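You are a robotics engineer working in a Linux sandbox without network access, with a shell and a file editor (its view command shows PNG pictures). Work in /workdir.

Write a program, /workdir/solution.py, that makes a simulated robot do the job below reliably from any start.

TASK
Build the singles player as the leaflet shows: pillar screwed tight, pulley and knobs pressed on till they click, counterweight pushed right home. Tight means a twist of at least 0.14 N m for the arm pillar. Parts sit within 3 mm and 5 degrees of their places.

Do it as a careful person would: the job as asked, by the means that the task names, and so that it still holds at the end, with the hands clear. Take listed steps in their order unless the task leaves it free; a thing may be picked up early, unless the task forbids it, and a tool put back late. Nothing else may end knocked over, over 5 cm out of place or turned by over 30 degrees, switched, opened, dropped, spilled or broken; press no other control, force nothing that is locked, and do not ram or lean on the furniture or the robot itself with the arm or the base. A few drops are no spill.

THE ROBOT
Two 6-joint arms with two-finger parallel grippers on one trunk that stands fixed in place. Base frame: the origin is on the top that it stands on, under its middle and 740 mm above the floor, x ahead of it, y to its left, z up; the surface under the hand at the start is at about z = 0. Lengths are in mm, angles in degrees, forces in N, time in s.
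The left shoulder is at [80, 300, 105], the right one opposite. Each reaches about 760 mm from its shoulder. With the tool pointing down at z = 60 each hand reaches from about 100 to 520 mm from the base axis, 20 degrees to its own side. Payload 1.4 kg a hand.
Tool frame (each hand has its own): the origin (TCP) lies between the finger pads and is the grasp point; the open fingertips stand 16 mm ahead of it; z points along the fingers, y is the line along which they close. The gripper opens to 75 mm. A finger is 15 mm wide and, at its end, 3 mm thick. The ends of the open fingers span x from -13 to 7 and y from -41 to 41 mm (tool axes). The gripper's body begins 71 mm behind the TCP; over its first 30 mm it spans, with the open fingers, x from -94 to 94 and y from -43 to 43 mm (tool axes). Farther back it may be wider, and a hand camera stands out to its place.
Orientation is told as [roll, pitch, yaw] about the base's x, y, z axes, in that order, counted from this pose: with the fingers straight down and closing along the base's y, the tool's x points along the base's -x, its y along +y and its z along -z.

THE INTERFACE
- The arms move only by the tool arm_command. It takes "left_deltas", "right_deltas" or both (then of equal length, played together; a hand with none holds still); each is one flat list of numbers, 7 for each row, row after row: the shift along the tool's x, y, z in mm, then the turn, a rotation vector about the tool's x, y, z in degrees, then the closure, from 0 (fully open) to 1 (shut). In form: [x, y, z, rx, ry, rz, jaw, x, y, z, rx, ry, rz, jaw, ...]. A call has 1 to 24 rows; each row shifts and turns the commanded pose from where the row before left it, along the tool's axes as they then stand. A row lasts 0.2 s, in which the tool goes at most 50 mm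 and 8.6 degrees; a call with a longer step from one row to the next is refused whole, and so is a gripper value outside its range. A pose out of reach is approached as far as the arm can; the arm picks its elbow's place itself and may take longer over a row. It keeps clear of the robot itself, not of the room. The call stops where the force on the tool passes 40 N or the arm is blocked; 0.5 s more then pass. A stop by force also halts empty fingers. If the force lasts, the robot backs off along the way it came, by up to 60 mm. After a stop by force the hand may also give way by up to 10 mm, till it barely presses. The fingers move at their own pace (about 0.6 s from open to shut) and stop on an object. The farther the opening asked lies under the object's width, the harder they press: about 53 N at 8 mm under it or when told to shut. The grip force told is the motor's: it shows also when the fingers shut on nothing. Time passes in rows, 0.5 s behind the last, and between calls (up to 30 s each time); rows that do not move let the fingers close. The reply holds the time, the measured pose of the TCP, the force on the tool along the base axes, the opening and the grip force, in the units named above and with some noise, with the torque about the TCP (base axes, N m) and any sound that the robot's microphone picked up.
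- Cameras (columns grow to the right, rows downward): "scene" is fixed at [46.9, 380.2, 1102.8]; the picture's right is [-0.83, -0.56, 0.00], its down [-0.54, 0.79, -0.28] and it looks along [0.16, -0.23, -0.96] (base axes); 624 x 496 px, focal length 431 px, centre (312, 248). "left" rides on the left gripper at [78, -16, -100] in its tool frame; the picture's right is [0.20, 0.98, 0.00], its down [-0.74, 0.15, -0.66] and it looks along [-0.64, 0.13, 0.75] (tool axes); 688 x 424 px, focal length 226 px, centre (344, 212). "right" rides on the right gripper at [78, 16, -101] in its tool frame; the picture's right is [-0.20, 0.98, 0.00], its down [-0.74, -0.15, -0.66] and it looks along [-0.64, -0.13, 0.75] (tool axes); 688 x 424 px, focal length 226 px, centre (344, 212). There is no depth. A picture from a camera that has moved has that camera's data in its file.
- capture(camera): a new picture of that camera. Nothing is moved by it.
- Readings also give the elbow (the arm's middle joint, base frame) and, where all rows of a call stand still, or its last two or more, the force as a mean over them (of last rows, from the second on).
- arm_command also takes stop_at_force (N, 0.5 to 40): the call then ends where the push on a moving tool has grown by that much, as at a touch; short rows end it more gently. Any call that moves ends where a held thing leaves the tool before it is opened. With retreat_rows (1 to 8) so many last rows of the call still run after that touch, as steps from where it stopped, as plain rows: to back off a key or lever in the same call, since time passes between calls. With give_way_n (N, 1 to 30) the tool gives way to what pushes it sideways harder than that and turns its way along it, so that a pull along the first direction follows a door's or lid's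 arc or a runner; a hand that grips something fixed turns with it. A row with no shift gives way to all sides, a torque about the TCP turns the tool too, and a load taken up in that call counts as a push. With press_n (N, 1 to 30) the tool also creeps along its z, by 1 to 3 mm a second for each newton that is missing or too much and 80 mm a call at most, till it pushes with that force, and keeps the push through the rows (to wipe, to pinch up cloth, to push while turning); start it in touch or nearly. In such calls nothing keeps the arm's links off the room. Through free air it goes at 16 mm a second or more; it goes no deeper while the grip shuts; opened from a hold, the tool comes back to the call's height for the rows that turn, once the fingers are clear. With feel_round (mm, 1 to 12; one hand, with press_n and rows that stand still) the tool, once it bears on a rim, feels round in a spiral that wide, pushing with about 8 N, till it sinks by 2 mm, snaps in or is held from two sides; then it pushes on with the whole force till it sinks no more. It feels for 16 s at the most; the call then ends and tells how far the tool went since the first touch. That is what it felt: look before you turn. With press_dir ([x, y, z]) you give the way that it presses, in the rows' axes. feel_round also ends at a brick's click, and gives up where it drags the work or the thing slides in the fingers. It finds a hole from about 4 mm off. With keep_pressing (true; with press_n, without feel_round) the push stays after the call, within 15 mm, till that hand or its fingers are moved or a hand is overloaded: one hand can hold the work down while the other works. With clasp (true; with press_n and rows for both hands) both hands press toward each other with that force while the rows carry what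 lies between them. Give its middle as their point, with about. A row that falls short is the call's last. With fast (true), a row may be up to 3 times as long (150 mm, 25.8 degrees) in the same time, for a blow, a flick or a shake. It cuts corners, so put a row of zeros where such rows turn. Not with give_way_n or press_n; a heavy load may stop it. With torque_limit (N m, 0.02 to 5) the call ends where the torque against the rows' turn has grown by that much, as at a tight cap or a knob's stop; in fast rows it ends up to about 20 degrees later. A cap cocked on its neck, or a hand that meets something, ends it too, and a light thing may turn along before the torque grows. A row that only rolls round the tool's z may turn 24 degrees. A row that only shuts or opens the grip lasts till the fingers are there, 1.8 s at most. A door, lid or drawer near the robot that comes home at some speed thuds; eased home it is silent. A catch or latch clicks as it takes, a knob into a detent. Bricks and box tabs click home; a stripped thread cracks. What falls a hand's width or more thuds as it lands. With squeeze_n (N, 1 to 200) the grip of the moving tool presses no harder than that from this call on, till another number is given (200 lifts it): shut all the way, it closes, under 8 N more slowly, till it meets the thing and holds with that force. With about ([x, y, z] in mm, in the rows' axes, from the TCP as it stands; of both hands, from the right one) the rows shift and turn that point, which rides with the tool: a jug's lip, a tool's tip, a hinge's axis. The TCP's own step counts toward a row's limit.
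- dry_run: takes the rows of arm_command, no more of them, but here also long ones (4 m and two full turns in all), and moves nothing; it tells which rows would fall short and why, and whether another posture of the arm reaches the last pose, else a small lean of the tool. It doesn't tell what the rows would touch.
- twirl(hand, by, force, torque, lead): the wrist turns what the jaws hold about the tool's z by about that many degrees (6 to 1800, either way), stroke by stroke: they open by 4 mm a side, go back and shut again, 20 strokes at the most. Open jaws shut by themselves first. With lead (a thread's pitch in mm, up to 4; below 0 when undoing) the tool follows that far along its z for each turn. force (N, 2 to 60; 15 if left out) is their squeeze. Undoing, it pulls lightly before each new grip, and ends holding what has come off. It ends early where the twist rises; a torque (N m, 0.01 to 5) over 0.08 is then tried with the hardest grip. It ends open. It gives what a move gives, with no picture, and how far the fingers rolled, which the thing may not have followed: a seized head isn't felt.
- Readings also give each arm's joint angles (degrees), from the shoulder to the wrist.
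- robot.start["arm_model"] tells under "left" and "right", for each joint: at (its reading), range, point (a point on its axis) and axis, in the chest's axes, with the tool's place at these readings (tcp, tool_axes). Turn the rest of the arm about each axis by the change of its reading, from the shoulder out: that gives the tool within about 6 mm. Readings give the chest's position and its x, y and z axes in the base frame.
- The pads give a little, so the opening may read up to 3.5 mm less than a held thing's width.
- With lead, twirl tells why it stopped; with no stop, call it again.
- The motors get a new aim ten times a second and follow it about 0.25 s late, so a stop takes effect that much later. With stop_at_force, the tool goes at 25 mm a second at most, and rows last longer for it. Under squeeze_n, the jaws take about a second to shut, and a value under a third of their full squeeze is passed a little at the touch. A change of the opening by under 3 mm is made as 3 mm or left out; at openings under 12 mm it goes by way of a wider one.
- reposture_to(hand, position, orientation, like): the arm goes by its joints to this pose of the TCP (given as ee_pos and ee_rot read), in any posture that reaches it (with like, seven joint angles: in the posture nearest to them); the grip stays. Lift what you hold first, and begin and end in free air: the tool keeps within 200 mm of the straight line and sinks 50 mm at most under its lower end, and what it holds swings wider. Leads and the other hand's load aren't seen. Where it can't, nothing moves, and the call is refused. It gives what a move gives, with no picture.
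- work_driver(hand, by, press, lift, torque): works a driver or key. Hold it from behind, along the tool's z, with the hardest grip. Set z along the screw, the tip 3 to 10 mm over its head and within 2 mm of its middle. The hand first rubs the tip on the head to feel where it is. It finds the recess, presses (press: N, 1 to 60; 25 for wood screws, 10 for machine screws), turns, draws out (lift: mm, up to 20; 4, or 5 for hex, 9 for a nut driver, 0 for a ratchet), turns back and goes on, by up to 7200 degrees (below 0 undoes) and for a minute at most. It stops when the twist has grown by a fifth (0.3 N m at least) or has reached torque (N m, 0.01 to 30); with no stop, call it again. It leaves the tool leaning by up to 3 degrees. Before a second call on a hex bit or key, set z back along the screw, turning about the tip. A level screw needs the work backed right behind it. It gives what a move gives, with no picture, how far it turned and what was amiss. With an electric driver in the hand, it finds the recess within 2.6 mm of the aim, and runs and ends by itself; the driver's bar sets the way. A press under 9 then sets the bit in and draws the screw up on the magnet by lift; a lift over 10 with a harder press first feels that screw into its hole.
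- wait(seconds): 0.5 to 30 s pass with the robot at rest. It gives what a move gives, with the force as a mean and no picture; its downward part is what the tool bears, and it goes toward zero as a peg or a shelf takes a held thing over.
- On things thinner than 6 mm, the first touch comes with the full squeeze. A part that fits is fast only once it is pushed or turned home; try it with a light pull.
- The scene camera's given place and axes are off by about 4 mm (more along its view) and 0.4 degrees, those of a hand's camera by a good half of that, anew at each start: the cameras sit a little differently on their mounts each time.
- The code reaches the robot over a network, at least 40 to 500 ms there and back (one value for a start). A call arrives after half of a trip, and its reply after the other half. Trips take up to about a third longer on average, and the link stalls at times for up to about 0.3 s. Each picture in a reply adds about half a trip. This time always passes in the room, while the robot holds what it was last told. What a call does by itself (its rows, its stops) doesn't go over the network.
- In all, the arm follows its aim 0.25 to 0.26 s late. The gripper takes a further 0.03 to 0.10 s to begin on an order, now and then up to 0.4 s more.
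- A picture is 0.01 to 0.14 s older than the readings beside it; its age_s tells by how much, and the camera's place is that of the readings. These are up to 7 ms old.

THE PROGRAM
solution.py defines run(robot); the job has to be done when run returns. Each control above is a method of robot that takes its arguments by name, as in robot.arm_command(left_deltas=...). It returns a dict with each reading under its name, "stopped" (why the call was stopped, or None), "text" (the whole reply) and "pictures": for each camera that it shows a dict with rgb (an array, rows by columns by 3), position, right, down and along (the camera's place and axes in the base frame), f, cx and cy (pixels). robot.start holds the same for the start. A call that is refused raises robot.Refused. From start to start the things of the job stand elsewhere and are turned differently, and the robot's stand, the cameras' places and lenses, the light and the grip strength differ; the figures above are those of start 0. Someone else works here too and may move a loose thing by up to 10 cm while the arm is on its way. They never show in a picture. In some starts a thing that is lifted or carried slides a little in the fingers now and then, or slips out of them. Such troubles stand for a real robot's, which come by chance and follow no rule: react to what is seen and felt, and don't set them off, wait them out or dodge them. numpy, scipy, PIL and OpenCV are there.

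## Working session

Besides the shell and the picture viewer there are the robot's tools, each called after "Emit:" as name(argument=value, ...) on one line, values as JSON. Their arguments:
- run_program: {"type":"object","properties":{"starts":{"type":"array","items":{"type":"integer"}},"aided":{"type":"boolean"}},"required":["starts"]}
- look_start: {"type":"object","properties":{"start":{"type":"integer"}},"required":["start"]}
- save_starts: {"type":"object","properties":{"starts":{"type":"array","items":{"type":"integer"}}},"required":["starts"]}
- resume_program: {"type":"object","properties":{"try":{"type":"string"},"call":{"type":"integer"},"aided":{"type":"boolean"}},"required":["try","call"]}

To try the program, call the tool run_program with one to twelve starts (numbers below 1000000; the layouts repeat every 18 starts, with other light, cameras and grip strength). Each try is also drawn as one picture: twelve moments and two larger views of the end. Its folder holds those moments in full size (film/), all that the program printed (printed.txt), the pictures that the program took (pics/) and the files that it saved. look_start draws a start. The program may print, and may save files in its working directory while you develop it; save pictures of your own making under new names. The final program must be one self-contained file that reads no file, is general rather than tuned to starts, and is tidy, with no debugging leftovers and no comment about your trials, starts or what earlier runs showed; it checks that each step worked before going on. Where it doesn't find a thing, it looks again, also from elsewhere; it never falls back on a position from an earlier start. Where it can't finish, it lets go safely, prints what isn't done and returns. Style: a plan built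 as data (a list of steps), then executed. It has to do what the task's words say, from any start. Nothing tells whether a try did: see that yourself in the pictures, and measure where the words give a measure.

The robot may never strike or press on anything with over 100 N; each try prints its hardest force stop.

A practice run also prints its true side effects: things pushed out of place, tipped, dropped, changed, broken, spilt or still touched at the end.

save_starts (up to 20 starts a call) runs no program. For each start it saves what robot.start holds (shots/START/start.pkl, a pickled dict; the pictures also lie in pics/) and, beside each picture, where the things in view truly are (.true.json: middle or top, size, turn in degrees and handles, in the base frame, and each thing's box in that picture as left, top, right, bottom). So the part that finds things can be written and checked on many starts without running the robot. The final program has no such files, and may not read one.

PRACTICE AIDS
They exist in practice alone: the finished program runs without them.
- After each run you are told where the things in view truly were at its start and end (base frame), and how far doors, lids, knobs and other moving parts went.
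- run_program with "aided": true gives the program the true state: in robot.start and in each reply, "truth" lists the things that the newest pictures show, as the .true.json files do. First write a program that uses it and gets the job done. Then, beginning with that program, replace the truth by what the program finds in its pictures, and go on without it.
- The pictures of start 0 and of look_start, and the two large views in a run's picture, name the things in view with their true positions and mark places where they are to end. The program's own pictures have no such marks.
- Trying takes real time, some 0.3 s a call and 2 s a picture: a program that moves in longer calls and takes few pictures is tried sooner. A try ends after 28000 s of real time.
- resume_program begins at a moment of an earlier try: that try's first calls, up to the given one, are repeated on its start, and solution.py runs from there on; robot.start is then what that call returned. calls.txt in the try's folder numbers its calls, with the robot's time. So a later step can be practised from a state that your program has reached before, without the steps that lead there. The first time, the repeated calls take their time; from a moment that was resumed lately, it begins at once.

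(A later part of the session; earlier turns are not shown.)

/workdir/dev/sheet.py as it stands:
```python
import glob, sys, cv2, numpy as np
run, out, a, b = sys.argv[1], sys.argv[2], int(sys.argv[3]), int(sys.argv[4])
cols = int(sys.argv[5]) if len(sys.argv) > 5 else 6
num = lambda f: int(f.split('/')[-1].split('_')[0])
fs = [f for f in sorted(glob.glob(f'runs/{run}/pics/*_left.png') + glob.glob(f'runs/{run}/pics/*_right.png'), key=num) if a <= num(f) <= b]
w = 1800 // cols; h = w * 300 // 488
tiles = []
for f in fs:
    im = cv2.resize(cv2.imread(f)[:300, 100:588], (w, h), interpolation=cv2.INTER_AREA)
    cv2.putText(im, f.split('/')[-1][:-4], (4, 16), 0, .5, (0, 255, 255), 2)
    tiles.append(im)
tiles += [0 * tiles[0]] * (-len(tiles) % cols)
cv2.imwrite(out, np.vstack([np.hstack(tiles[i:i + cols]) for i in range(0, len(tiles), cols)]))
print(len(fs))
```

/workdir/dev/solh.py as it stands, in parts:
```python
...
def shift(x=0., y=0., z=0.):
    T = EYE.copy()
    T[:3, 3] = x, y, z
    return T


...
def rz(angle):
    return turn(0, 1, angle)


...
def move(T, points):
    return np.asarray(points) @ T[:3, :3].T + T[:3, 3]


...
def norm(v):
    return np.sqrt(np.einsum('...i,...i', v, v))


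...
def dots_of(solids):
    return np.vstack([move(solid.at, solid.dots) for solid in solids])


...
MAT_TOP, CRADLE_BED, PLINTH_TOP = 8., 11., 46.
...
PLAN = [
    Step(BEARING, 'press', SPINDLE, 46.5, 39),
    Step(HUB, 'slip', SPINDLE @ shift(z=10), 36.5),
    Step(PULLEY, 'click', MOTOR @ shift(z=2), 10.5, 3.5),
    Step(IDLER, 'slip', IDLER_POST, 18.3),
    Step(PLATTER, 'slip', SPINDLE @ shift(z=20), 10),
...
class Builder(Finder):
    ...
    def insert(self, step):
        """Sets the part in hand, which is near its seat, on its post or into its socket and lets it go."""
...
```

Emit:
run_program(starts=[308,311,313,315,316,318,321,325,327,332,335,338], aided=false)

```text
start 308: the program ran to its end; ended at 945 s after 679 calls; force stops 0; side effects: none; picture: runs/050_start308/film.png
truly, at the start (base frame, mm): walnut plinth middle [290.0, -190.0, 51.0], turned -90.0 degrees; brass bearing middle [64.0, 72.0, 5.0], turned -5.0 degrees; platter hub middle [40.0, -159.0, 10.0], turned 174.0 degrees; idler wheel middle [182.0, -450.0, 17.0], turned -2.0 degrees; spoked platter middle [340.0, 103.0, 13.0], turned -54.0 degrees; singles adapter middle [-28.0, -349.0, 7.0], turned 111.0 degrees; arm rest middle [400.0, -535.0, 32.0], turned -90.0 degrees; tone arm middle [308.0, -389.0, 19.0], turned -90.0 degrees; counterweight middle [305.0, -465.0, 23.0], turned -90.0 degrees; motor pulley middle [157.0, 124.0, 16.0], turned -91.0 degrees; arm pillar middle [451.0, -459.0, 21.0], turned -139.0 degrees; speed knob middle [359.0, -527.0, 17.0], turned -34.0 degrees; volume knob middle [269.0, -518.0, 17.0], turned 19.0 degrees
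truly, at the end (base frame, mm): walnut plinth middle [290.0, -190.0, 51.0], turned -90.0 degrees; platter hub middle [295.0, -152.0, 66.0], turned 55.0 degrees; idler wheel middle [326.0, -121.0, 55.0], turned 71.0 degrees; spoked platter middle [294.0, -152.0, 71.0], turned -91.0 degrees; singles adapter middle [295.0, -152.0, 83.0], turned 160.0 degrees; arm rest middle [258.0, -290.0, 70.0], turned -90.0 degrees; tone arm middle [291.0, -294.0, 89.0], turned -90.0 degrees; counterweight middle [373.0, -290.0, 90.0], turned -90.0 degrees; motor pulley middle [344.0, -103.0, 56.0], turned -136.0 degrees; arm pillar middle [348.0, -290.0, 75.0], turned -132.0 degrees; speed knob middle [204.0, -78.0, 56.0], turned 52.0 degrees; volume knob middle [206.0, -235.0, 56.0], turned 125.0 degrees; blue work mat middle [305.0, -190.0, 7.0], turned -90.0 degrees

start 311: the program ran to its end; ended at 1307 s after 656 calls; force stops 0; side effects: none; picture: runs/050_start311/film.png
truly, at the start (base frame, mm): walnut plinth middle [314.0, -37.0, 51.0], turned -78.0 degrees; brass bearing middle [258.0, 185.0, 13.0], turned -105.0 degrees; platter hub middle [90.0, 64.0, 10.0], turned -160.0 degrees; idler wheel middle [252.0, -335.0, 17.0], turned -138.0 degrees; spoked platter middle [396.0, 292.0, 13.0], turned 88.0 degrees; singles adapter middle [216.0, -268.0, 15.0], turned -84.0 degrees; arm rest middle [450.0, -385.0, 32.0], turned -90.0 degrees; tone arm middle [358.0, -240.0, 19.0], turned -90.0 degrees; counterweight middle [355.0, -315.0, 23.0], turned -90.0 degrees; motor pulley middle [242.0, 232.0, 16.0], turned -60.0 degrees; arm pillar middle [466.0, -346.0, 21.0], turned 165.0 degrees; speed knob middle [368.0, -429.0, 17.0], turned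 135.0 degrees; volume knob middle [315.0, -385.0, 17.0], turned -90.0 degrees; blue work mat middle [355.0, -40.0, 7.0], turned -90.0 degrees; singles player leaflet middle [637.0, 0.0, 133.0], turned -89.0 degrees
truly, at the end (base frame, mm): walnut plinth middle [314.0, -37.0, 51.0], turned -78.0 degrees; platter hub middle [311.0, 1.0, 66.0], turned 166.0 degrees; idler wheel middle [336.0, 37.0, 55.0], turned -36.0 degrees; spoked platter middle [310.0, 1.0, 71.0], turned 11.0 degrees; singles adapter middle [311.0, 1.0, 83.0], turned 3.0 degrees; arm rest middle [304.0, -141.0, 70.0], turned -78.0 degrees; tone arm middle [337.0, -139.0, 89.0], turned -78.0 degrees; counterweight middle [416.0, -118.0, 90.0], turned -78.0 degrees; arm pillar middle [392.0, -123.0, 75.0], turned -88.0 degrees; speed knob middle [207.0, 55.0, 56.0], turned -123.0 degrees

start 313: the program ran to its end; ended at 1045 s after 662 calls; force stops 0; side effects: none; picture: runs/050_start313/film.png
truly, at the start (base frame, mm): walnut plinth middle [340.0, -40.0, 51.0], turned -90.0 degrees; brass bearing middle [136.0, 135.0, 5.0], turned -17.0 degrees; platter hub middle [255.0, 320.0, 18.0], turned -99.0 degrees; idler wheel middle [193.0, -49.0, 14.0], turned 100.0 degrees; spoked platter middle [424.0, 305.0, 13.0], turned -132.0 degrees; singles adapter middle [185.0, -142.0, 11.0], turned 154.0 degrees; arm rest middle [450.0, -385.0, 32.0], turned -90.0 degrees; tone arm middle [358.0, -239.0, 19.0], turned -90.0 degrees; counterweight middle [355.0, -315.0, 23.0], turned -90.0 degrees; motor pulley middle [32.0, 132.0, 8.0], turned 15.0 degrees; arm pillar middle [496.0, -266.0, 21.0], turned -162.0 degrees; speed knob middle [354.0, -381.0, 17.0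], turned -90.0 degrees; volume knob middle [315.0, -385.0, 17.0], turned -90.0 degrees; blue work mat middle [355.0, -40.0, 7.0], turned -90.0 degrees; singles player leaflet middle [626.0, -91.0, 133.0], turned -90.0 degrees
truly, at the end (base frame, mm): walnut plinth middle [340.0, -40.0, 51.0], turned -90.0 degrees; platter hub middle [345.0, -2.0, 66.0], turned -115.0 degrees; idler wheel middle [376.0, 29.0, 55.0], turned 168.0 degrees; spoked platter middle [345.0, -2.0, 71.0], turned -180.0 degrees; singles adapter middle [345.0, -2.0, 83.0], turned -82.0 degrees; arm rest middle [308.0, -140.0, 70.0], turned -90.0 degrees; tone arm middle [341.0, -145.0, 89.0], turned -90.0 degrees; counterweight middle [423.0, -140.0, 90.0], turned -90.0 degrees; motor pulley middle [394.0, 47.0, 56.0], turned 16.0 degrees; arm pillar middle [398.0, -140.0, 75.0], turned -83.0 degrees; speed knob middle [254.0, 72.0, 56.0], turned -15.0 degrees; volume knob middle [256.0, -85.0, 56.0], turned -30.0 degrees

start 315: the program ran to its end; ended at 1047 s after 680 calls; force stops 0; side effects: none; picture: runs/050_start315/film.png
truly, at the start (base frame, mm): walnut plinth middle [340.0, 60.0, 51.0], turned -90.0 degrees; brass bearing middle [217.0, 247.0, 13.0], turned -176.0 degrees; platter hub middle [255.0, 328.0, 18.0], turned -90.0 degrees; idler wheel middle [111.0, -39.0, 9.0], turned -125.0 degrees; spoked platter middle [471.0, 402.0, 13.0], turned 73.0 degrees; singles adapter middle [185.0, 57.0, 11.0], turned 42.0 degrees; arm rest middle [450.0, -285.0, 32.0], turned -90.0 degrees; tone arm middle [404.0, -150.0, 19.0], turned 93.0 degrees; counterweight middle [355.0, -215.0, 23.0], turned -90.0 degrees; motor pulley middle [188.0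, 414.0, 8.0], turned -9.0 degrees; arm pillar middle [470.0, -240.0, 21.0], turned 102.0 degrees; speed knob middle [429.0, -339.0, 17.0], turned 0.0 degrees; volume knob middle [294.0, -285.0, 17.0], turned -94.0 degrees; blue work mat middle [355.0, 60.0, 7.0], turned -90.0 degrees; singles player leaflet middle [626.0, 56.0, 133.0], turned -90.0 degrees
truly, at the end (base frame, mm): walnut plinth middle [340.0, 60.0, 51.0], turned -90.0 degrees; platter hub middle [345.0, 98.0, 66.0], turned -120.0 degrees; idler wheel middle [376.0, 129.0, 55.0], turned -20.0 degrees; spoked platter middle [345.0, 98.0, 71.0], turned 90.0 degrees; singles adapter middle [346.0, 98.0, 83.0], turned 6.0 degrees; arm rest middle [308.0, -40.0, 70.0], turned -90.0 degrees; tone arm middle [341.0, -45.0, 89.0], turned -90.0 degrees; counterweight middle [423.0, -41.0, 90.0], turned -90.0 degrees; motor pulley middle [394.0, 147.0, 56.0], turned -42.0 degrees; arm pillar middle [398.0, -40.0, 75.0], turned -87.0 degrees; speed knob middle [254.0, 172.0, 56.0], turned 60.0 degrees; volume knob middle [256.0, 15.0, 56.0], turned -34.0 degrees

start 316: the program ran to its end; ended at 1059 s after 745 calls; force stops 0; side effects: none; picture: runs/050_start316/film.png
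truly, at the start (base frame, mm): walnut plinth middle [306.0, 195.0, 51.0], turned -164.0 degrees; brass bearing middle [217.0, 371.0, 13.0], turned 16.0 degrees; platter hub middle [92.0, 477.0, 10.0], turned -178.0 degrees; idler wheel middle [185.0, -129.0, 13.0], turned -118.0 degrees; spoked platter middle [467.0, 504.0, 13.0], turned -105.0 degrees; singles adapter middle [245.0, -43.0, 15.0], turned 63.0 degrees; arm rest middle [450.0, -185.0, 32.0], turned -90.0 degrees; tone arm middle [418.0, -30.0, 19.0], turned -91.0 degrees; counterweight middle [355.0, -115.0, 23.0], turned -90.0 degrees; motor pulley middle [227.0, 435.0, 16.0], turned 148.0 degrees; arm pillar middle [426.0, -127.0, 21.0], turned 60.0 degrees; speed knob middle [331.0, -230.0, 17.0], turned 41.0 degrees; volume knob middle [315.0, -185.0, 17.0], turned -90.0 degrees; blue work mat middle [355.0, 160.0, 7.0], turned -90.0 degrees; singles player leaflet middle [644.0, 153.0, 133.0], turned -90.0 degrees
truly, at the end (base frame, mm): walnut plinth middle [306.0, 195.0, 51.0], turned -164.0 degrees; platter hub middle [344.0, 200.0, 66.0], turned 76.0 degrees; idler wheel middle [382.0, 179.0, 55.0], turned -133.0 degrees; spoked platter middle [344.0, 199.0, 71.0], turned -74.0 degrees; singles adapter middle [344.0, 201.0, 83.0], turned 109.0 degrees; arm rest middle [202.0, 198.0, 70.0], turned 16.0 degrees; tone arm middle [207.0, 165.0, 89.0], turned -164.0 degrees; motor pulley middle [405.0, 167.0, 56.0], turned 89.0 degrees; speed knob middle [390.0, 309.0, 56.0], turned 57.0 degrees; volume knob middle [240.0, 263.0, 56.0], turned 16.0 degrees; blue work mat middle [355.0, 160.0, 7.0], turned -90.0 degrees

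start 318: the program ran to its end; ended at 1218 s after 710 calls; force stops 0; side effects: none; picture: runs/050_start318/film.png
truly, at the start (base frame, mm): walnut plinth middle [340.0, 160.0, 51.0], turned -90.0 degrees; brass bearing middle [212.0, 358.0, 13.0], turned 37.0 degrees; idler wheel middle [136.0, -60.0, 9.0], turned 37.0 degrees; spoked platter middle [423.0, 462.0, 13.0], turned 87.0 degrees; singles adapter middle [121.0, 206.0, 7.0], turned -19.0 degrees; arm rest middle [450.0, -185.0, 32.0], turned -90.0 degrees; tone arm middle [491.0, 103.0, 19.0], turned 179.0 degrees; counterweight middle [355.0, -115.0, 23.0], turned -90.0 degrees; arm pillar middle [429.0, -66.0, 21.0], turned -131.0 degrees; speed knob middle [392.0, -223.0, 17.0], turned 83.0 degrees; volume knob middle [329.0, -240.0, 17.0], turned 126.0 degrees; blue work mat middle [355.0, 160.0, 7.0], turned -90.0 degrees; singles player leaflet middle [636.0, 189.0, 133.0], turned -92.0 degrees
truly, at the end (base frame, mm): walnut plinth middle [340.0, 160.0, 51.0], turned -90.0 degrees; platter hub middle [345.0, 198.0, 66.0], turned 46.0 degrees; spoked platter middle [345.0, 199.0, 71.0], turned 90.0 degrees; singles adapter middle [346.0, 199.0, 83.0], turned -109.0 degrees; arm rest middle [308.0, 60.0, 70.0], turned -90.0 degrees; tone arm middle [341.0, 56.0, 89.0], turned -90.0 degrees; counterweight middle [423.0, 60.0, 90.0], turned -90.0 degrees; arm pillar middle [398.0, 60.0, 75.0], turned -143.0 degrees; speed knob middle [254.0, 273.0, 56.0], turned -175.0 degrees; volume knob middle [256.0, 116.0, 56.0], turned 171.0 degrees; blue work mat middle [355.0, 160.0, 7.0], turned -90.0 degrees

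start 321: the program ran to its end; ended at 1059 s after 735 calls; force stops 0; side effects: none; picture: runs/050_start321/film.png
truly, at the start (base frame, mm): walnut plinth middle [370.0, 135.0, 51.0], turned 0.0 degrees; brass bearing middle [207.0, 278.0, 13.0], turned -3.0 degrees; platter hub middle [251.0, 387.0, 18.0], turned -176.0 degrees; idler wheel middle [228.0, -154.0, 17.0], turned 100.0 degrees; spoked platter middle [468.0, 530.0, 13.0], turned 149.0 degrees; singles adapter middle [111.0, 138.0, 7.0], turned -62.0 degrees; arm rest middle [455.0, -163.0, 32.0], turned -90.0 degrees; tone arm middle [313.0, -20.0, 19.0], turned -96.0 degrees; counterweight middle [360.0, -93.0, 23.0], turned -90.0 degrees; motor pulley middle [104.0, 459.0, 8.0], turned -18.0 degrees; arm pillar middle [469.0, -120.0, 21.0], turned 120.0 degrees; speed knob middle [386.0, -134.0, 17.0], turned -135.0 degrees; volume knob middle [340.0, -217.0, 17.0], turned 124.0 degrees; blue work mat middle [361.0, 182.0, 7.0], turned -90.0 degrees; singles player leaflet middle [643.0, 50.0, 133.0], turned -91.0 degrees
truly, at the end (base frame, mm): walnut plinth middle [370.0, 135.0, 51.0], turned 0.0 degrees; platter hub middle [332.0, 140.0, 66.0], turned 124.0 degrees; idler wheel middle [301.0, 170.0, 55.0], turned 147.0 degrees; spoked platter middle [332.0, 140.0, 71.0], turned 91.0 degrees; singles adapter middle [332.0, 140.0, 83.0], turned -31.0 degrees; arm rest middle [471.0, 103.0, 70.0], turned 1.0 degrees; tone arm middle [475.0, 137.0, 89.0], turned 1.0 degrees; counterweight middle [469.0, 219.0, 90.0], turned 1.0 degrees; arm pillar middle [470.0, 193.0, 75.0], turned 126.0 degrees; speed knob middle [259.0, 48.0, 56.0], turned -106.0 degrees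; volume knob middle [416.0, 51.0, 56.0], turned 109.0 degrees; blue work mat middle [361.0, 182.0, 7.0], turned -90.0 degrees

start 325: the program ran to its end; ended at 1261 s after 697 calls; force stops 0; side effects: none; picture: runs/050_start325/film.png
truly, at the start (base frame, mm): walnut plinth middle [360.0, 252.0, 51.0], turned 10.0 degrees; brass bearing middle [112.0, 415.0, 5.0], turned -161.0 degrees; platter hub middle [148.0, 536.0, 10.0], turned 19.0 degrees; idler wheel middle [146.0, -56.0, 9.0], turned -134.0 degrees; spoked platter middle [393.0, 615.0, 13.0], turned 178.0 degrees; singles adapter middle [236.0, -54.0, 15.0], turned 39.0 degrees; arm rest middle [450.0, -85.0, 32.0], turned -90.0 degrees; tone arm middle [358.0, 61.0, 19.0], turned -90.0 degrees; counterweight middle [355.0, -15.0, 23.0], turned -90.0 degrees; motor pulley middle [269.0, 595.0, 16.0], turned -109.0 degrees; arm pillar middle [491.0, 22.0, 21.0], turned 170.0 degrees; speed knob middle [387.0, -129.0, 17.0], turned -100.0 degrees; volume knob middle [338.0, -107.0, 17.0], turned 48.0 degrees; blue work mat middle [355.0, 260.0, 7.0], turned -90.0 degrees; singles player leaflet middle [639.0, 277.0, 133.0], turned -90.0 degrees
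truly, at the end (base frame, mm): walnut plinth middle [361.0, 252.0, 51.0], turned 10.0 degrees; platter hub middle [322.0, 251.0, 66.0], turned -61.0 degrees; idler wheel middle [286.0, 276.0, 55.0], turned -94.0 degrees; spoked platter middle [322.0, 251.0, 71.0], turned 100.0 degrees; singles adapter middle [322.0, 251.0, 83.0], turned 94.0 degrees; arm rest middle [465.0, 237.0, 70.0], turned 11.0 degrees; tone arm middle [465.0, 271.0, 89.0], turned 11.0 degrees; counterweight middle [445.0, 351.0, 90.0], turned 11.0 degrees; arm pillar middle [449.0, 326.0, 75.0], turned 89.0 degrees; speed knob middle [265.0, 148.0, 56.0], turned -60.0 degrees; volume knob middle [419.0, 177.0, 56.0], turned 88.0 degrees; blue work mat middle [355.0, 260.0, 7.0], turned -90.0 degrees

start 327: the program ran to its end; ended at 1274 s after 1064 calls; force stops 0; side effects: none; picture: runs/050_start327/film.png
truly, at the start (base frame, mm): walnut plinth middle [277.0, 135.0, 51.0], turned 167.0 degrees; brass bearing middle [141.0, 356.0, 10.0], turned -169.0 degrees; platter hub middle [216.0, 367.0, 18.0], turned -124.0 degrees; idler wheel middle [220.0, -204.0, 17.0], turned 6.0 degrees; spoked platter middle [401.0, 446.0, 13.0], turned -70.0 degrees; singles adapter middle [162.0, -80.0, 15.0], turned 154.0 degrees; arm rest middle [400.0, -235.0, 32.0], turned -90.0 degrees; tone arm middle [308.0, -89.0, 19.0], turned -90.0 degrees; counterweight middle [305.0, -165.0, 23.0], turned -90.0 degrees; motor pulley middle [138.0, 464.0, 8.0], turned 88.0 degrees; arm pillar middle [447.0, -153.0, 21.0], turned 72.0 degrees; speed knob middle [424.0, -271.0, 17.0], turned -89.0 degrees; volume knob middle [286.0, -288.0, 17.0], turned 103.0 degrees; blue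 work mat middle [305.0, 110.0, 7.0], turned -90.0 degrees; singles player leaflet middle [582.0, 97.0, 133.0], turned -89.0 degrees
truly, at the end (base frame, mm): walnut plinth middle [277.0, 135.0, 51.0], turned 167.0 degrees; platter hub middle [313.0, 122.0, 66.0], turned 147.0 degrees; idler wheel middle [336.0, 85.0, 55.0], turned 142.0 degrees; spoked platter middle [313.0, 122.0, 71.0], turned -104.0 degrees; singles adapter middle [313.0, 121.0, 83.0], turned -174.0 degrees; arm rest middle [187.0, 190.0, 70.0], turned -13.0 degrees; tone arm middle [176.0, 158.0, 89.0], turned 166.0 degrees; motor pulley middle [349.0, 63.0, 56.0], turned -45.0 degrees; speed knob middle [406.0, 193.0, 56.0], turned -11.0 degrees; volume knob middle [253.0, 227.0, 56.0], turned 120.0 degrees; blue work mat middle [305.0, 110.0, 7.0], turned -90.0 degrees

start 332: the program ran to its end; ended at 1024 s after 624 calls; force stops 0; side effects: none; picture: runs/050_start332/film.png
truly, at the start (base frame, mm): walnut plinth middle [308.0, -224.0, 51.0], turned 84.0 degrees; brass bearing middle [98.0, 98.0, 5.0], turned 152.0 degrees; platter hub middle [68.0, -115.0, 10.0], turned -80.0 degrees; idler wheel middle [250.0, -585.0, 17.0], turned -90.0 degrees; spoked platter middle [437.0, 101.0, 13.0], turned -170.0 degrees; singles adapter middle [211.0, -520.0, 15.0], turned 134.0 degrees; arm rest middle [450.0, -585.0, 32.0], turned -90.0 degrees; tone arm middle [474.0, -290.0, 19.0], turned -174.0 degrees; counterweight middle [355.0, -515.0, 23.0], turned -90.0 degrees; arm pillar middle [483.0, -540.0, 21.0], turned 70.0 degrees; speed knob middle [332.0, -561.0, 17.0], turned 176.0 degrees; volume knob middle [248.0, -634.0, 17.0], turned -179.0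 degrees; blue work mat middle [355.0, -240.0, 7.0], turned -90.0 degrees
truly, at the end (base frame, mm): walnut plinth middle [309.0, -224.0, 51.0], turned 84.0 degrees; brass bearing middle [299.0, -261.0, 51.0], turned 73.0 degrees; idler wheel middle [266.0, -289.0, 55.0], turned 8.0 degrees; spoked platter middle [301.0, -261.0, 71.0], turned 174.0 degrees; singles adapter middle [300.0, -261.0, 83.0], turned -157.0 degrees; arm rest middle [351.0, -128.0, 70.0], turned -96.0 degrees; counterweight middle [236.0, -116.0, 90.0], turned 84.0 degrees; speed knob middle [383.0, -344.0, 56.0], turned -145.0 degrees; volume knob middle [397.0, -188.0, 56.0], turned -95.0 degrees; blue work mat middle [355.0, -240.0, 7.0], turned -90.0 degrees

start 335: the program ran to its end; ended at 1395 s after 861 calls; force stops 0; side effects: none; picture: runs/050_start335/film.png
truly, at the start (base frame, mm): walnut plinth middle [344.0, -262.0, 51.0], turned 169.0 degrees; brass bearing middle [68.0, -163.0, 5.0], turned 46.0 degrees; platter hub middle [260.0, 70.0, 18.0], turned -91.0 degrees; idler wheel middle [92.0, -507.0, 9.0], turned 12.0 degrees; spoked platter middle [424.0, 109.0, 13.0], turned 100.0 degrees; singles adapter middle [246.0, -558.0, 15.0], turned 66.0 degrees; arm rest middle [452.0, -570.0, 32.0], turned -90.0 degrees; tone arm middle [361.0, -424.0, 19.0], turned -90.0 degrees; counterweight middle [358.0, -499.0, 23.0], turned -90.0 degrees; motor pulley middle [210.0, 79.0, 16.0], turned 103.0 degrees; arm pillar middle [420.0, -485.0, 21.0], turned -73.0 degrees; speed knob middle [395.0, -623.0, 17.0], turned 48.0 degrees; volume knob middle [317.0, -569.0, 17.0], turned -90.0 degrees; blue work mat middle [360.0, -224.0, 7.0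], turned -90.0 degrees
truly, at the end (base frame, mm): walnut plinth middle [345.0, -262.0, 51.0], turned 169.0 degrees; platter hub middle [382.0, -274.0, 66.0], turned -145.0 degrees; idler wheel middle [406.0, -310.0, 55.0], turned 61.0 degrees; spoked platter middle [382.0, -274.0, 71.0], turned 79.0 degrees; singles adapter middle [382.0, -274.0, 83.0], turned 115.0 degrees; arm rest middle [252.0, -212.0, 70.0], turned -11.0 degrees; tone arm middle [243.0, -243.0, 89.0], turned 169.0 degrees; counterweight middle [231.0, -325.0, 90.0], turned 169.0 degrees; arm pillar middle [236.0, -300.0, 75.0], turned -126.0 degrees; speed knob middle [471.0, -198.0, 56.0], turned 112.0 degrees; volume knob middle [316.0, -171.0, 56.0], turned -25.0 degrees; blue work mat middle [360.0, -224.0, 7.0], turned -90.0 degrees

start 338: the program ran to its end; ended at 1059 s after 699 calls; force stops 0; side effects: none; picture: runs/050_start338/film.png
truly, at the start (base frame, mm): walnut plinth middle [372.0, 258.0, 51.0], turned -169.0 degrees; platter hub middle [235.0, 559.0, 18.0], turned 52.0 degrees; idler wheel middle [216.0, -102.0, 17.0], turned 156.0 degrees; spoked platter middle [409.0, 607.0, 13.0], turned 64.0 degrees; singles adapter middle [151.0, -14.0, 7.0], turned -118.0 degrees; arm rest middle [450.0, -85.0, 32.0], turned -90.0 degrees; tone arm middle [358.0, 61.0, 19.0], turned -90.0 degrees; counterweight middle [355.0, -15.0, 23.0], turned -90.0 degrees; motor pulley middle [64.0, 516.0, 8.0], turned -17.0 degrees; arm pillar middle [419.0, 3.0, 21.0], turned -43.0 degrees; speed knob middle [387.0, -100.0, 17.0], turned 12.0 degrees; volume knob middle [310.0, -116.0, 17.0], turned 82.0 degrees; blue work mat middle [355.0, 260.0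, 7.0], turned -90.0 degrees; singles player leaflet middle [635.0, 260.0, 133.0], turned -90.0 degrees
truly, at the end (base frame, mm): walnut plinth middle [372.0, 258.0, 51.0], turned -169.0 degrees; platter hub middle [410.0, 260.0, 66.0], turned 7.0 degrees; idler wheel middle [447.0, 235.0, 55.0], turned -165.0 degrees; spoked platter middle [410.0, 260.0, 71.0], turned 12.0 degrees; singles adapter middle [411.0, 260.0, 83.0], turned -41.0 degrees; arm rest middle [268.0, 271.0, 70.0], turned -169.0 degrees; tone arm middle [269.0, 237.0, 89.0], turned -169.0 degrees; counterweight middle [289.0, 158.0, 90.0], turned -169.0 degrees; arm pillar middle [285.0, 183.0, 75.0], turned -150.0 degrees; speed knob middle [467.0, 363.0, 56.0], turned 83.0 degrees; volume knob middle [313.0, 332.0, 56.0], turned 155.0 degrees; blue work mat middle [355.0, 260.0, 7.0], turned -90.0 degrees
```

```bash
cd /workdir; for s in 308 311 313 315 316 318 321 325 327 332 335 338; do echo -n "$s printed=$(wc -c < runs/050_start$s/printed.txt) pics="; python3 dev/sheet.py 050_start$s dev/s$s.png 128 2000 10; done
cat > dev/meas.py <<'E'
import sys; sys.path.insert(0, '/workdir/dev')
from solh import *
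# plinth x, y, yaw, then listed parts: name x y z [yaw]
D = {
308: ((290,-190,-90), dict(hub=(295,-152,66), idler=(326,-121,55), platter=(294,-152,71), adapter=(295,-152,83), rest=(258,-290,70,-90), arm=(291,-294,89,-90), weight=(373,-290,90), pulley=(344,-103,56), pillar=(348,-290,75), speed=(204,-78,56), volume=(206,-235,56))),
311: ((314,-37,-78), dict(hub=(311,1,66), idler=(336,37,55), platter=(310,1,71), adapter=(311,1,83), rest=(304,-141,70,-78), arm=(337,-139,89,-78), weight=(416,-118,90), pillar=(392,-123,75), speed=(207,55,56))),
313: ((340,-40,-90), dict(hub=(345,-2,66), idler=(376,29,55), platter=(345,-2,71), adapter=(345,-2,83), rest=(308,-140,70,-90), arm=(341,-145,89,-90), weight=(423,-140,90), pulley=(394,47,56), pillar=(398,-140,75), speed=(254,72,56), volume=(256,-85,56))),
315: ((340,60,-90), dict(hub=(345,98,66), idler=(376,129,55), platter=(345,98,71), adapter=(346,98,83), rest=(308,-40,70,-90), arm=(341,-45,89,-90), weight=(423,-41,90), pulley=(394,147,56), pillar=(398,-40,75), speed=(254,172,56), volume=(256,15,56))),
316: ((306,195,-164), dict(hub=(344,200,66), idler=(382,179,55), platter=(344,199,71), adapter=(344,201,83), rest=(202,198,70,16), arm=(207,165,89,-164), pulley=(405,167,56), speed=(390,309,56), volume=(240,263,56))),
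318: ((340,160,-90), dict(hub=(345,198,66), platter=(345,199,71), adapter=(346,199,83), rest=(308,60,70,-90), arm=(341,56,89,-90), weight=(423,60,90), pillar=(398,60,75), speed=(254,273,56), volume=(256,116,56))),
321: ((370,135,0), dict(hub=(332,140,66), idler=(301,170,55), platter=(332,140,71), adapter=(332,140,83), rest=(471,103,70,1), arm=(475,137,89,1), weight=(469,219,90), pillar=(470,193,75), speed=(259,48,56), volume=(416,51,56))),
325: ((361,252,10), dict(hub=(322,251,66), idler=(286,276,55), platter=(322,251,71), adapter=(322,251,83), rest=(465,237,70,11), arm=(465,271,89,11), weight=(445,351,90), pillar=(449,326,75), speed=(265,148,56), volume=(419,177,56))),
327: ((277,135,167), dict(hub=(313,122,66), idler=(336,85,55), platter=(313,122,71), adapter=(313,121,83), rest=(187,190,70,-13), arm=(176,158,89,166), pulley=(349,63,56), speed=(406,193,56), volume=(253,227,56))),
332: ((309,-224,84), dict(bearing=(299,-261,51), idler=(266,-289,55), platter=(301,-261,71), adapter=(300,-261,83), rest=(351,-128,70,-96), weight=(236,-116,90), speed=(383,-344,56), volume=(397,-188,56))),
335: ((345,-262,169), dict(hub=(382,-274,66), idler=(406,-310,55), platter=(382,-274,71), adapter=(382,-274,83), rest=(252,-212,70,-11), arm=(243,-243,89,169), weight=(231,-325,90), pillar=(236,-300,75), speed=(471,-198,56), volume=(316,-171,56))),
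338: ((372,258,-169), dict(hub=(410,260,66), idler=(447,235,55), platter=(410,260,71), adapter=(411,260,83), rest=(268,271,70,-169), arm=(269,237,89,-169), weight=(289,158,90), pillar=(285,183,75), speed=(467,363,56), volume=(313,332,56)))}
N = dict(zip('bearing hub pulley idler platter adapter pillar rest arm weight volume speed'.split(), PLAN))
for s, ((x, y, a), parts) in D.items():
    P = shift(x, y, PLINTH_TOP) @ rz(a); e = {}; yw = 0
    for n, v in parts.items():
        d = dots_of(N[n].part.solids); e[n] = norm(np.array(v[:3]) - move(P @ N[n].seat, (d.min(0) + d.max(0)) / 2))
        if len(v) > 3: yw = max(yw, abs((v[3] - a + 90) % 180 - 90))
    w = max(e, key=e.get); print(s, 'worst', w, round(e[w], 1), 'mm, yaw', yw, '| not listed:', [n for n in N if n not in parts])
E
python3 dev/meas.py
```

```text
308 printed=0 pics=71
311 printed=0 pics=70
313 printed=0 pics=74
315 printed=0 pics=75
316 printed=0 pics=80
318 printed=0 pics=76
321 printed=0 pics=75
325 printed=0 pics=75
327 printed=0 pics=92
332 printed=0 pics=69
335 printed=0 pics=95
338 printed=0 pics=75
308 worst platter 1.1 mm, yaw 0 | not listed: ['bearing']
311 worst idler 1.4 mm, yaw 0 | not listed: ['bearing', 'pulley', 'volume']
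313 worst idler 0.4 mm, yaw 0 | not listed: ['bearing']
315 worst adapter 0.9 mm, yaw 0 | not listed: ['bearing']
316 worst arm 1.7 mm, yaw 0 | not listed: ['bearing', 'pillar', 'weight']
318 worst adapter 1.3 mm, yaw 0 | not listed: ['bearing', 'pulley', 'idler']
321 worst weight 1.6 mm, yaw 1 | not listed: ['bearing', 'pulley']
325 worst idler 1.2 mm, yaw 1 | not listed: ['bearing', 'pulley']
327 worst rest 1.4 mm, yaw 1 | not listed: ['bearing', 'pillar', 'weight']
332 worst platter 1.1 mm, yaw 0 | not listed: ['hub', 'pulley', 'pillar', 'arm']
335 worst arm 1.2 mm, yaw 0 | not listed: ['bearing', 'pulley']
338 worst speed 1.7 mm, yaw 0 | not listed: ['bearing', 'pulley']
```

View /workdir/dev/s308.png

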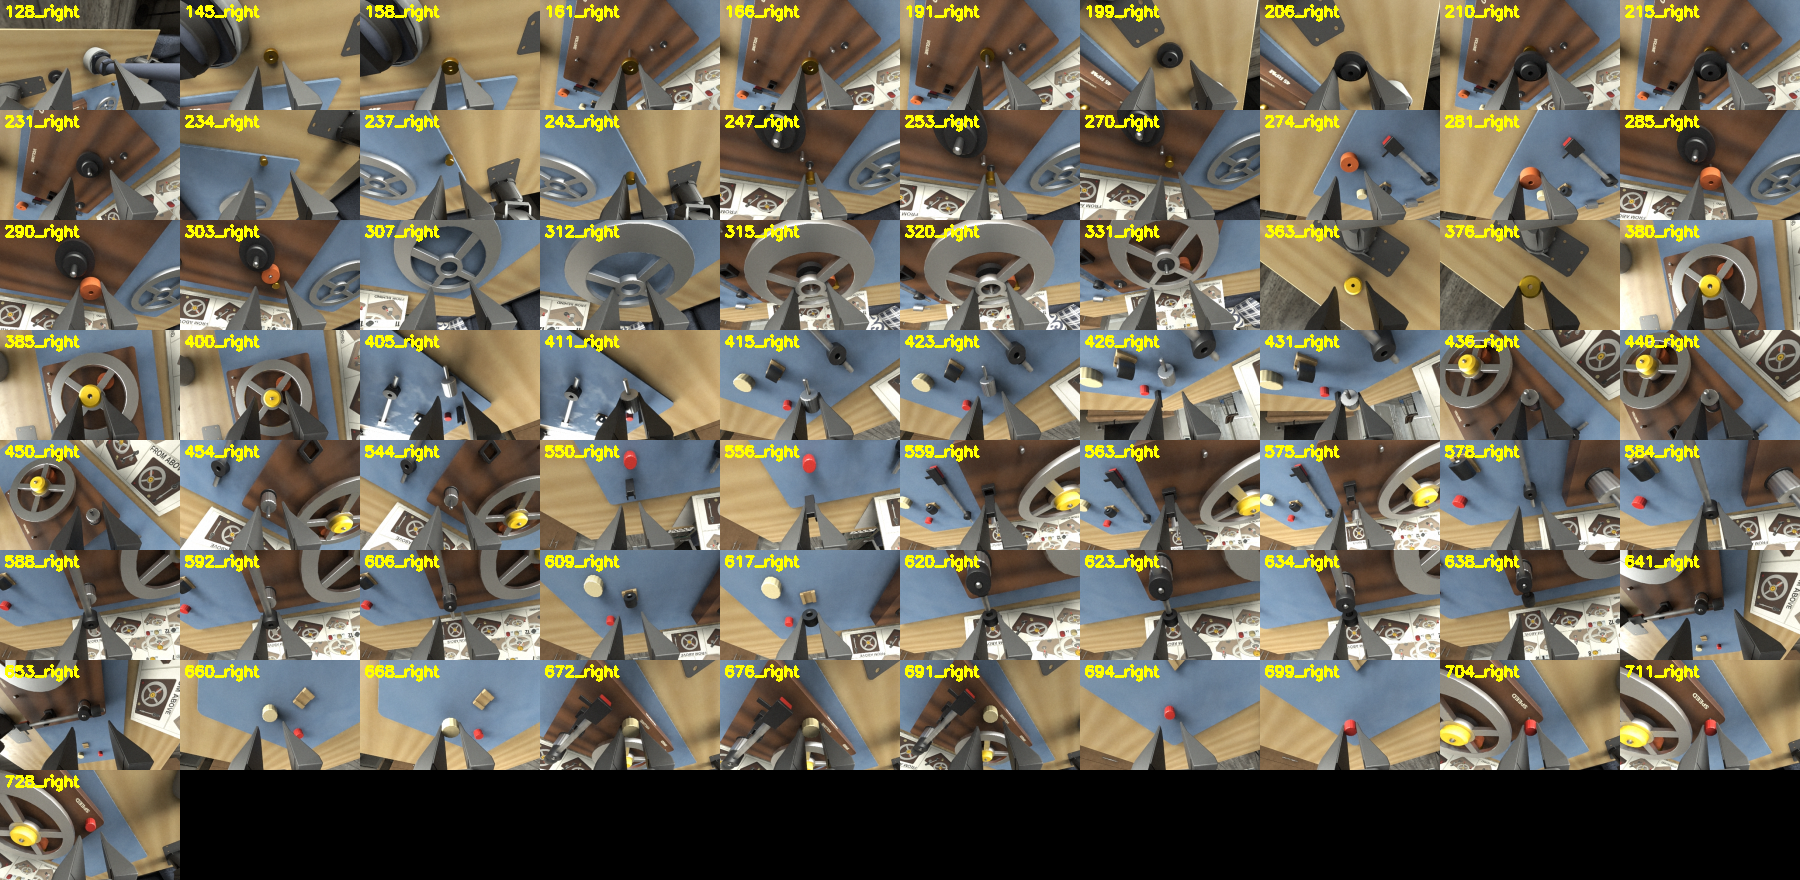

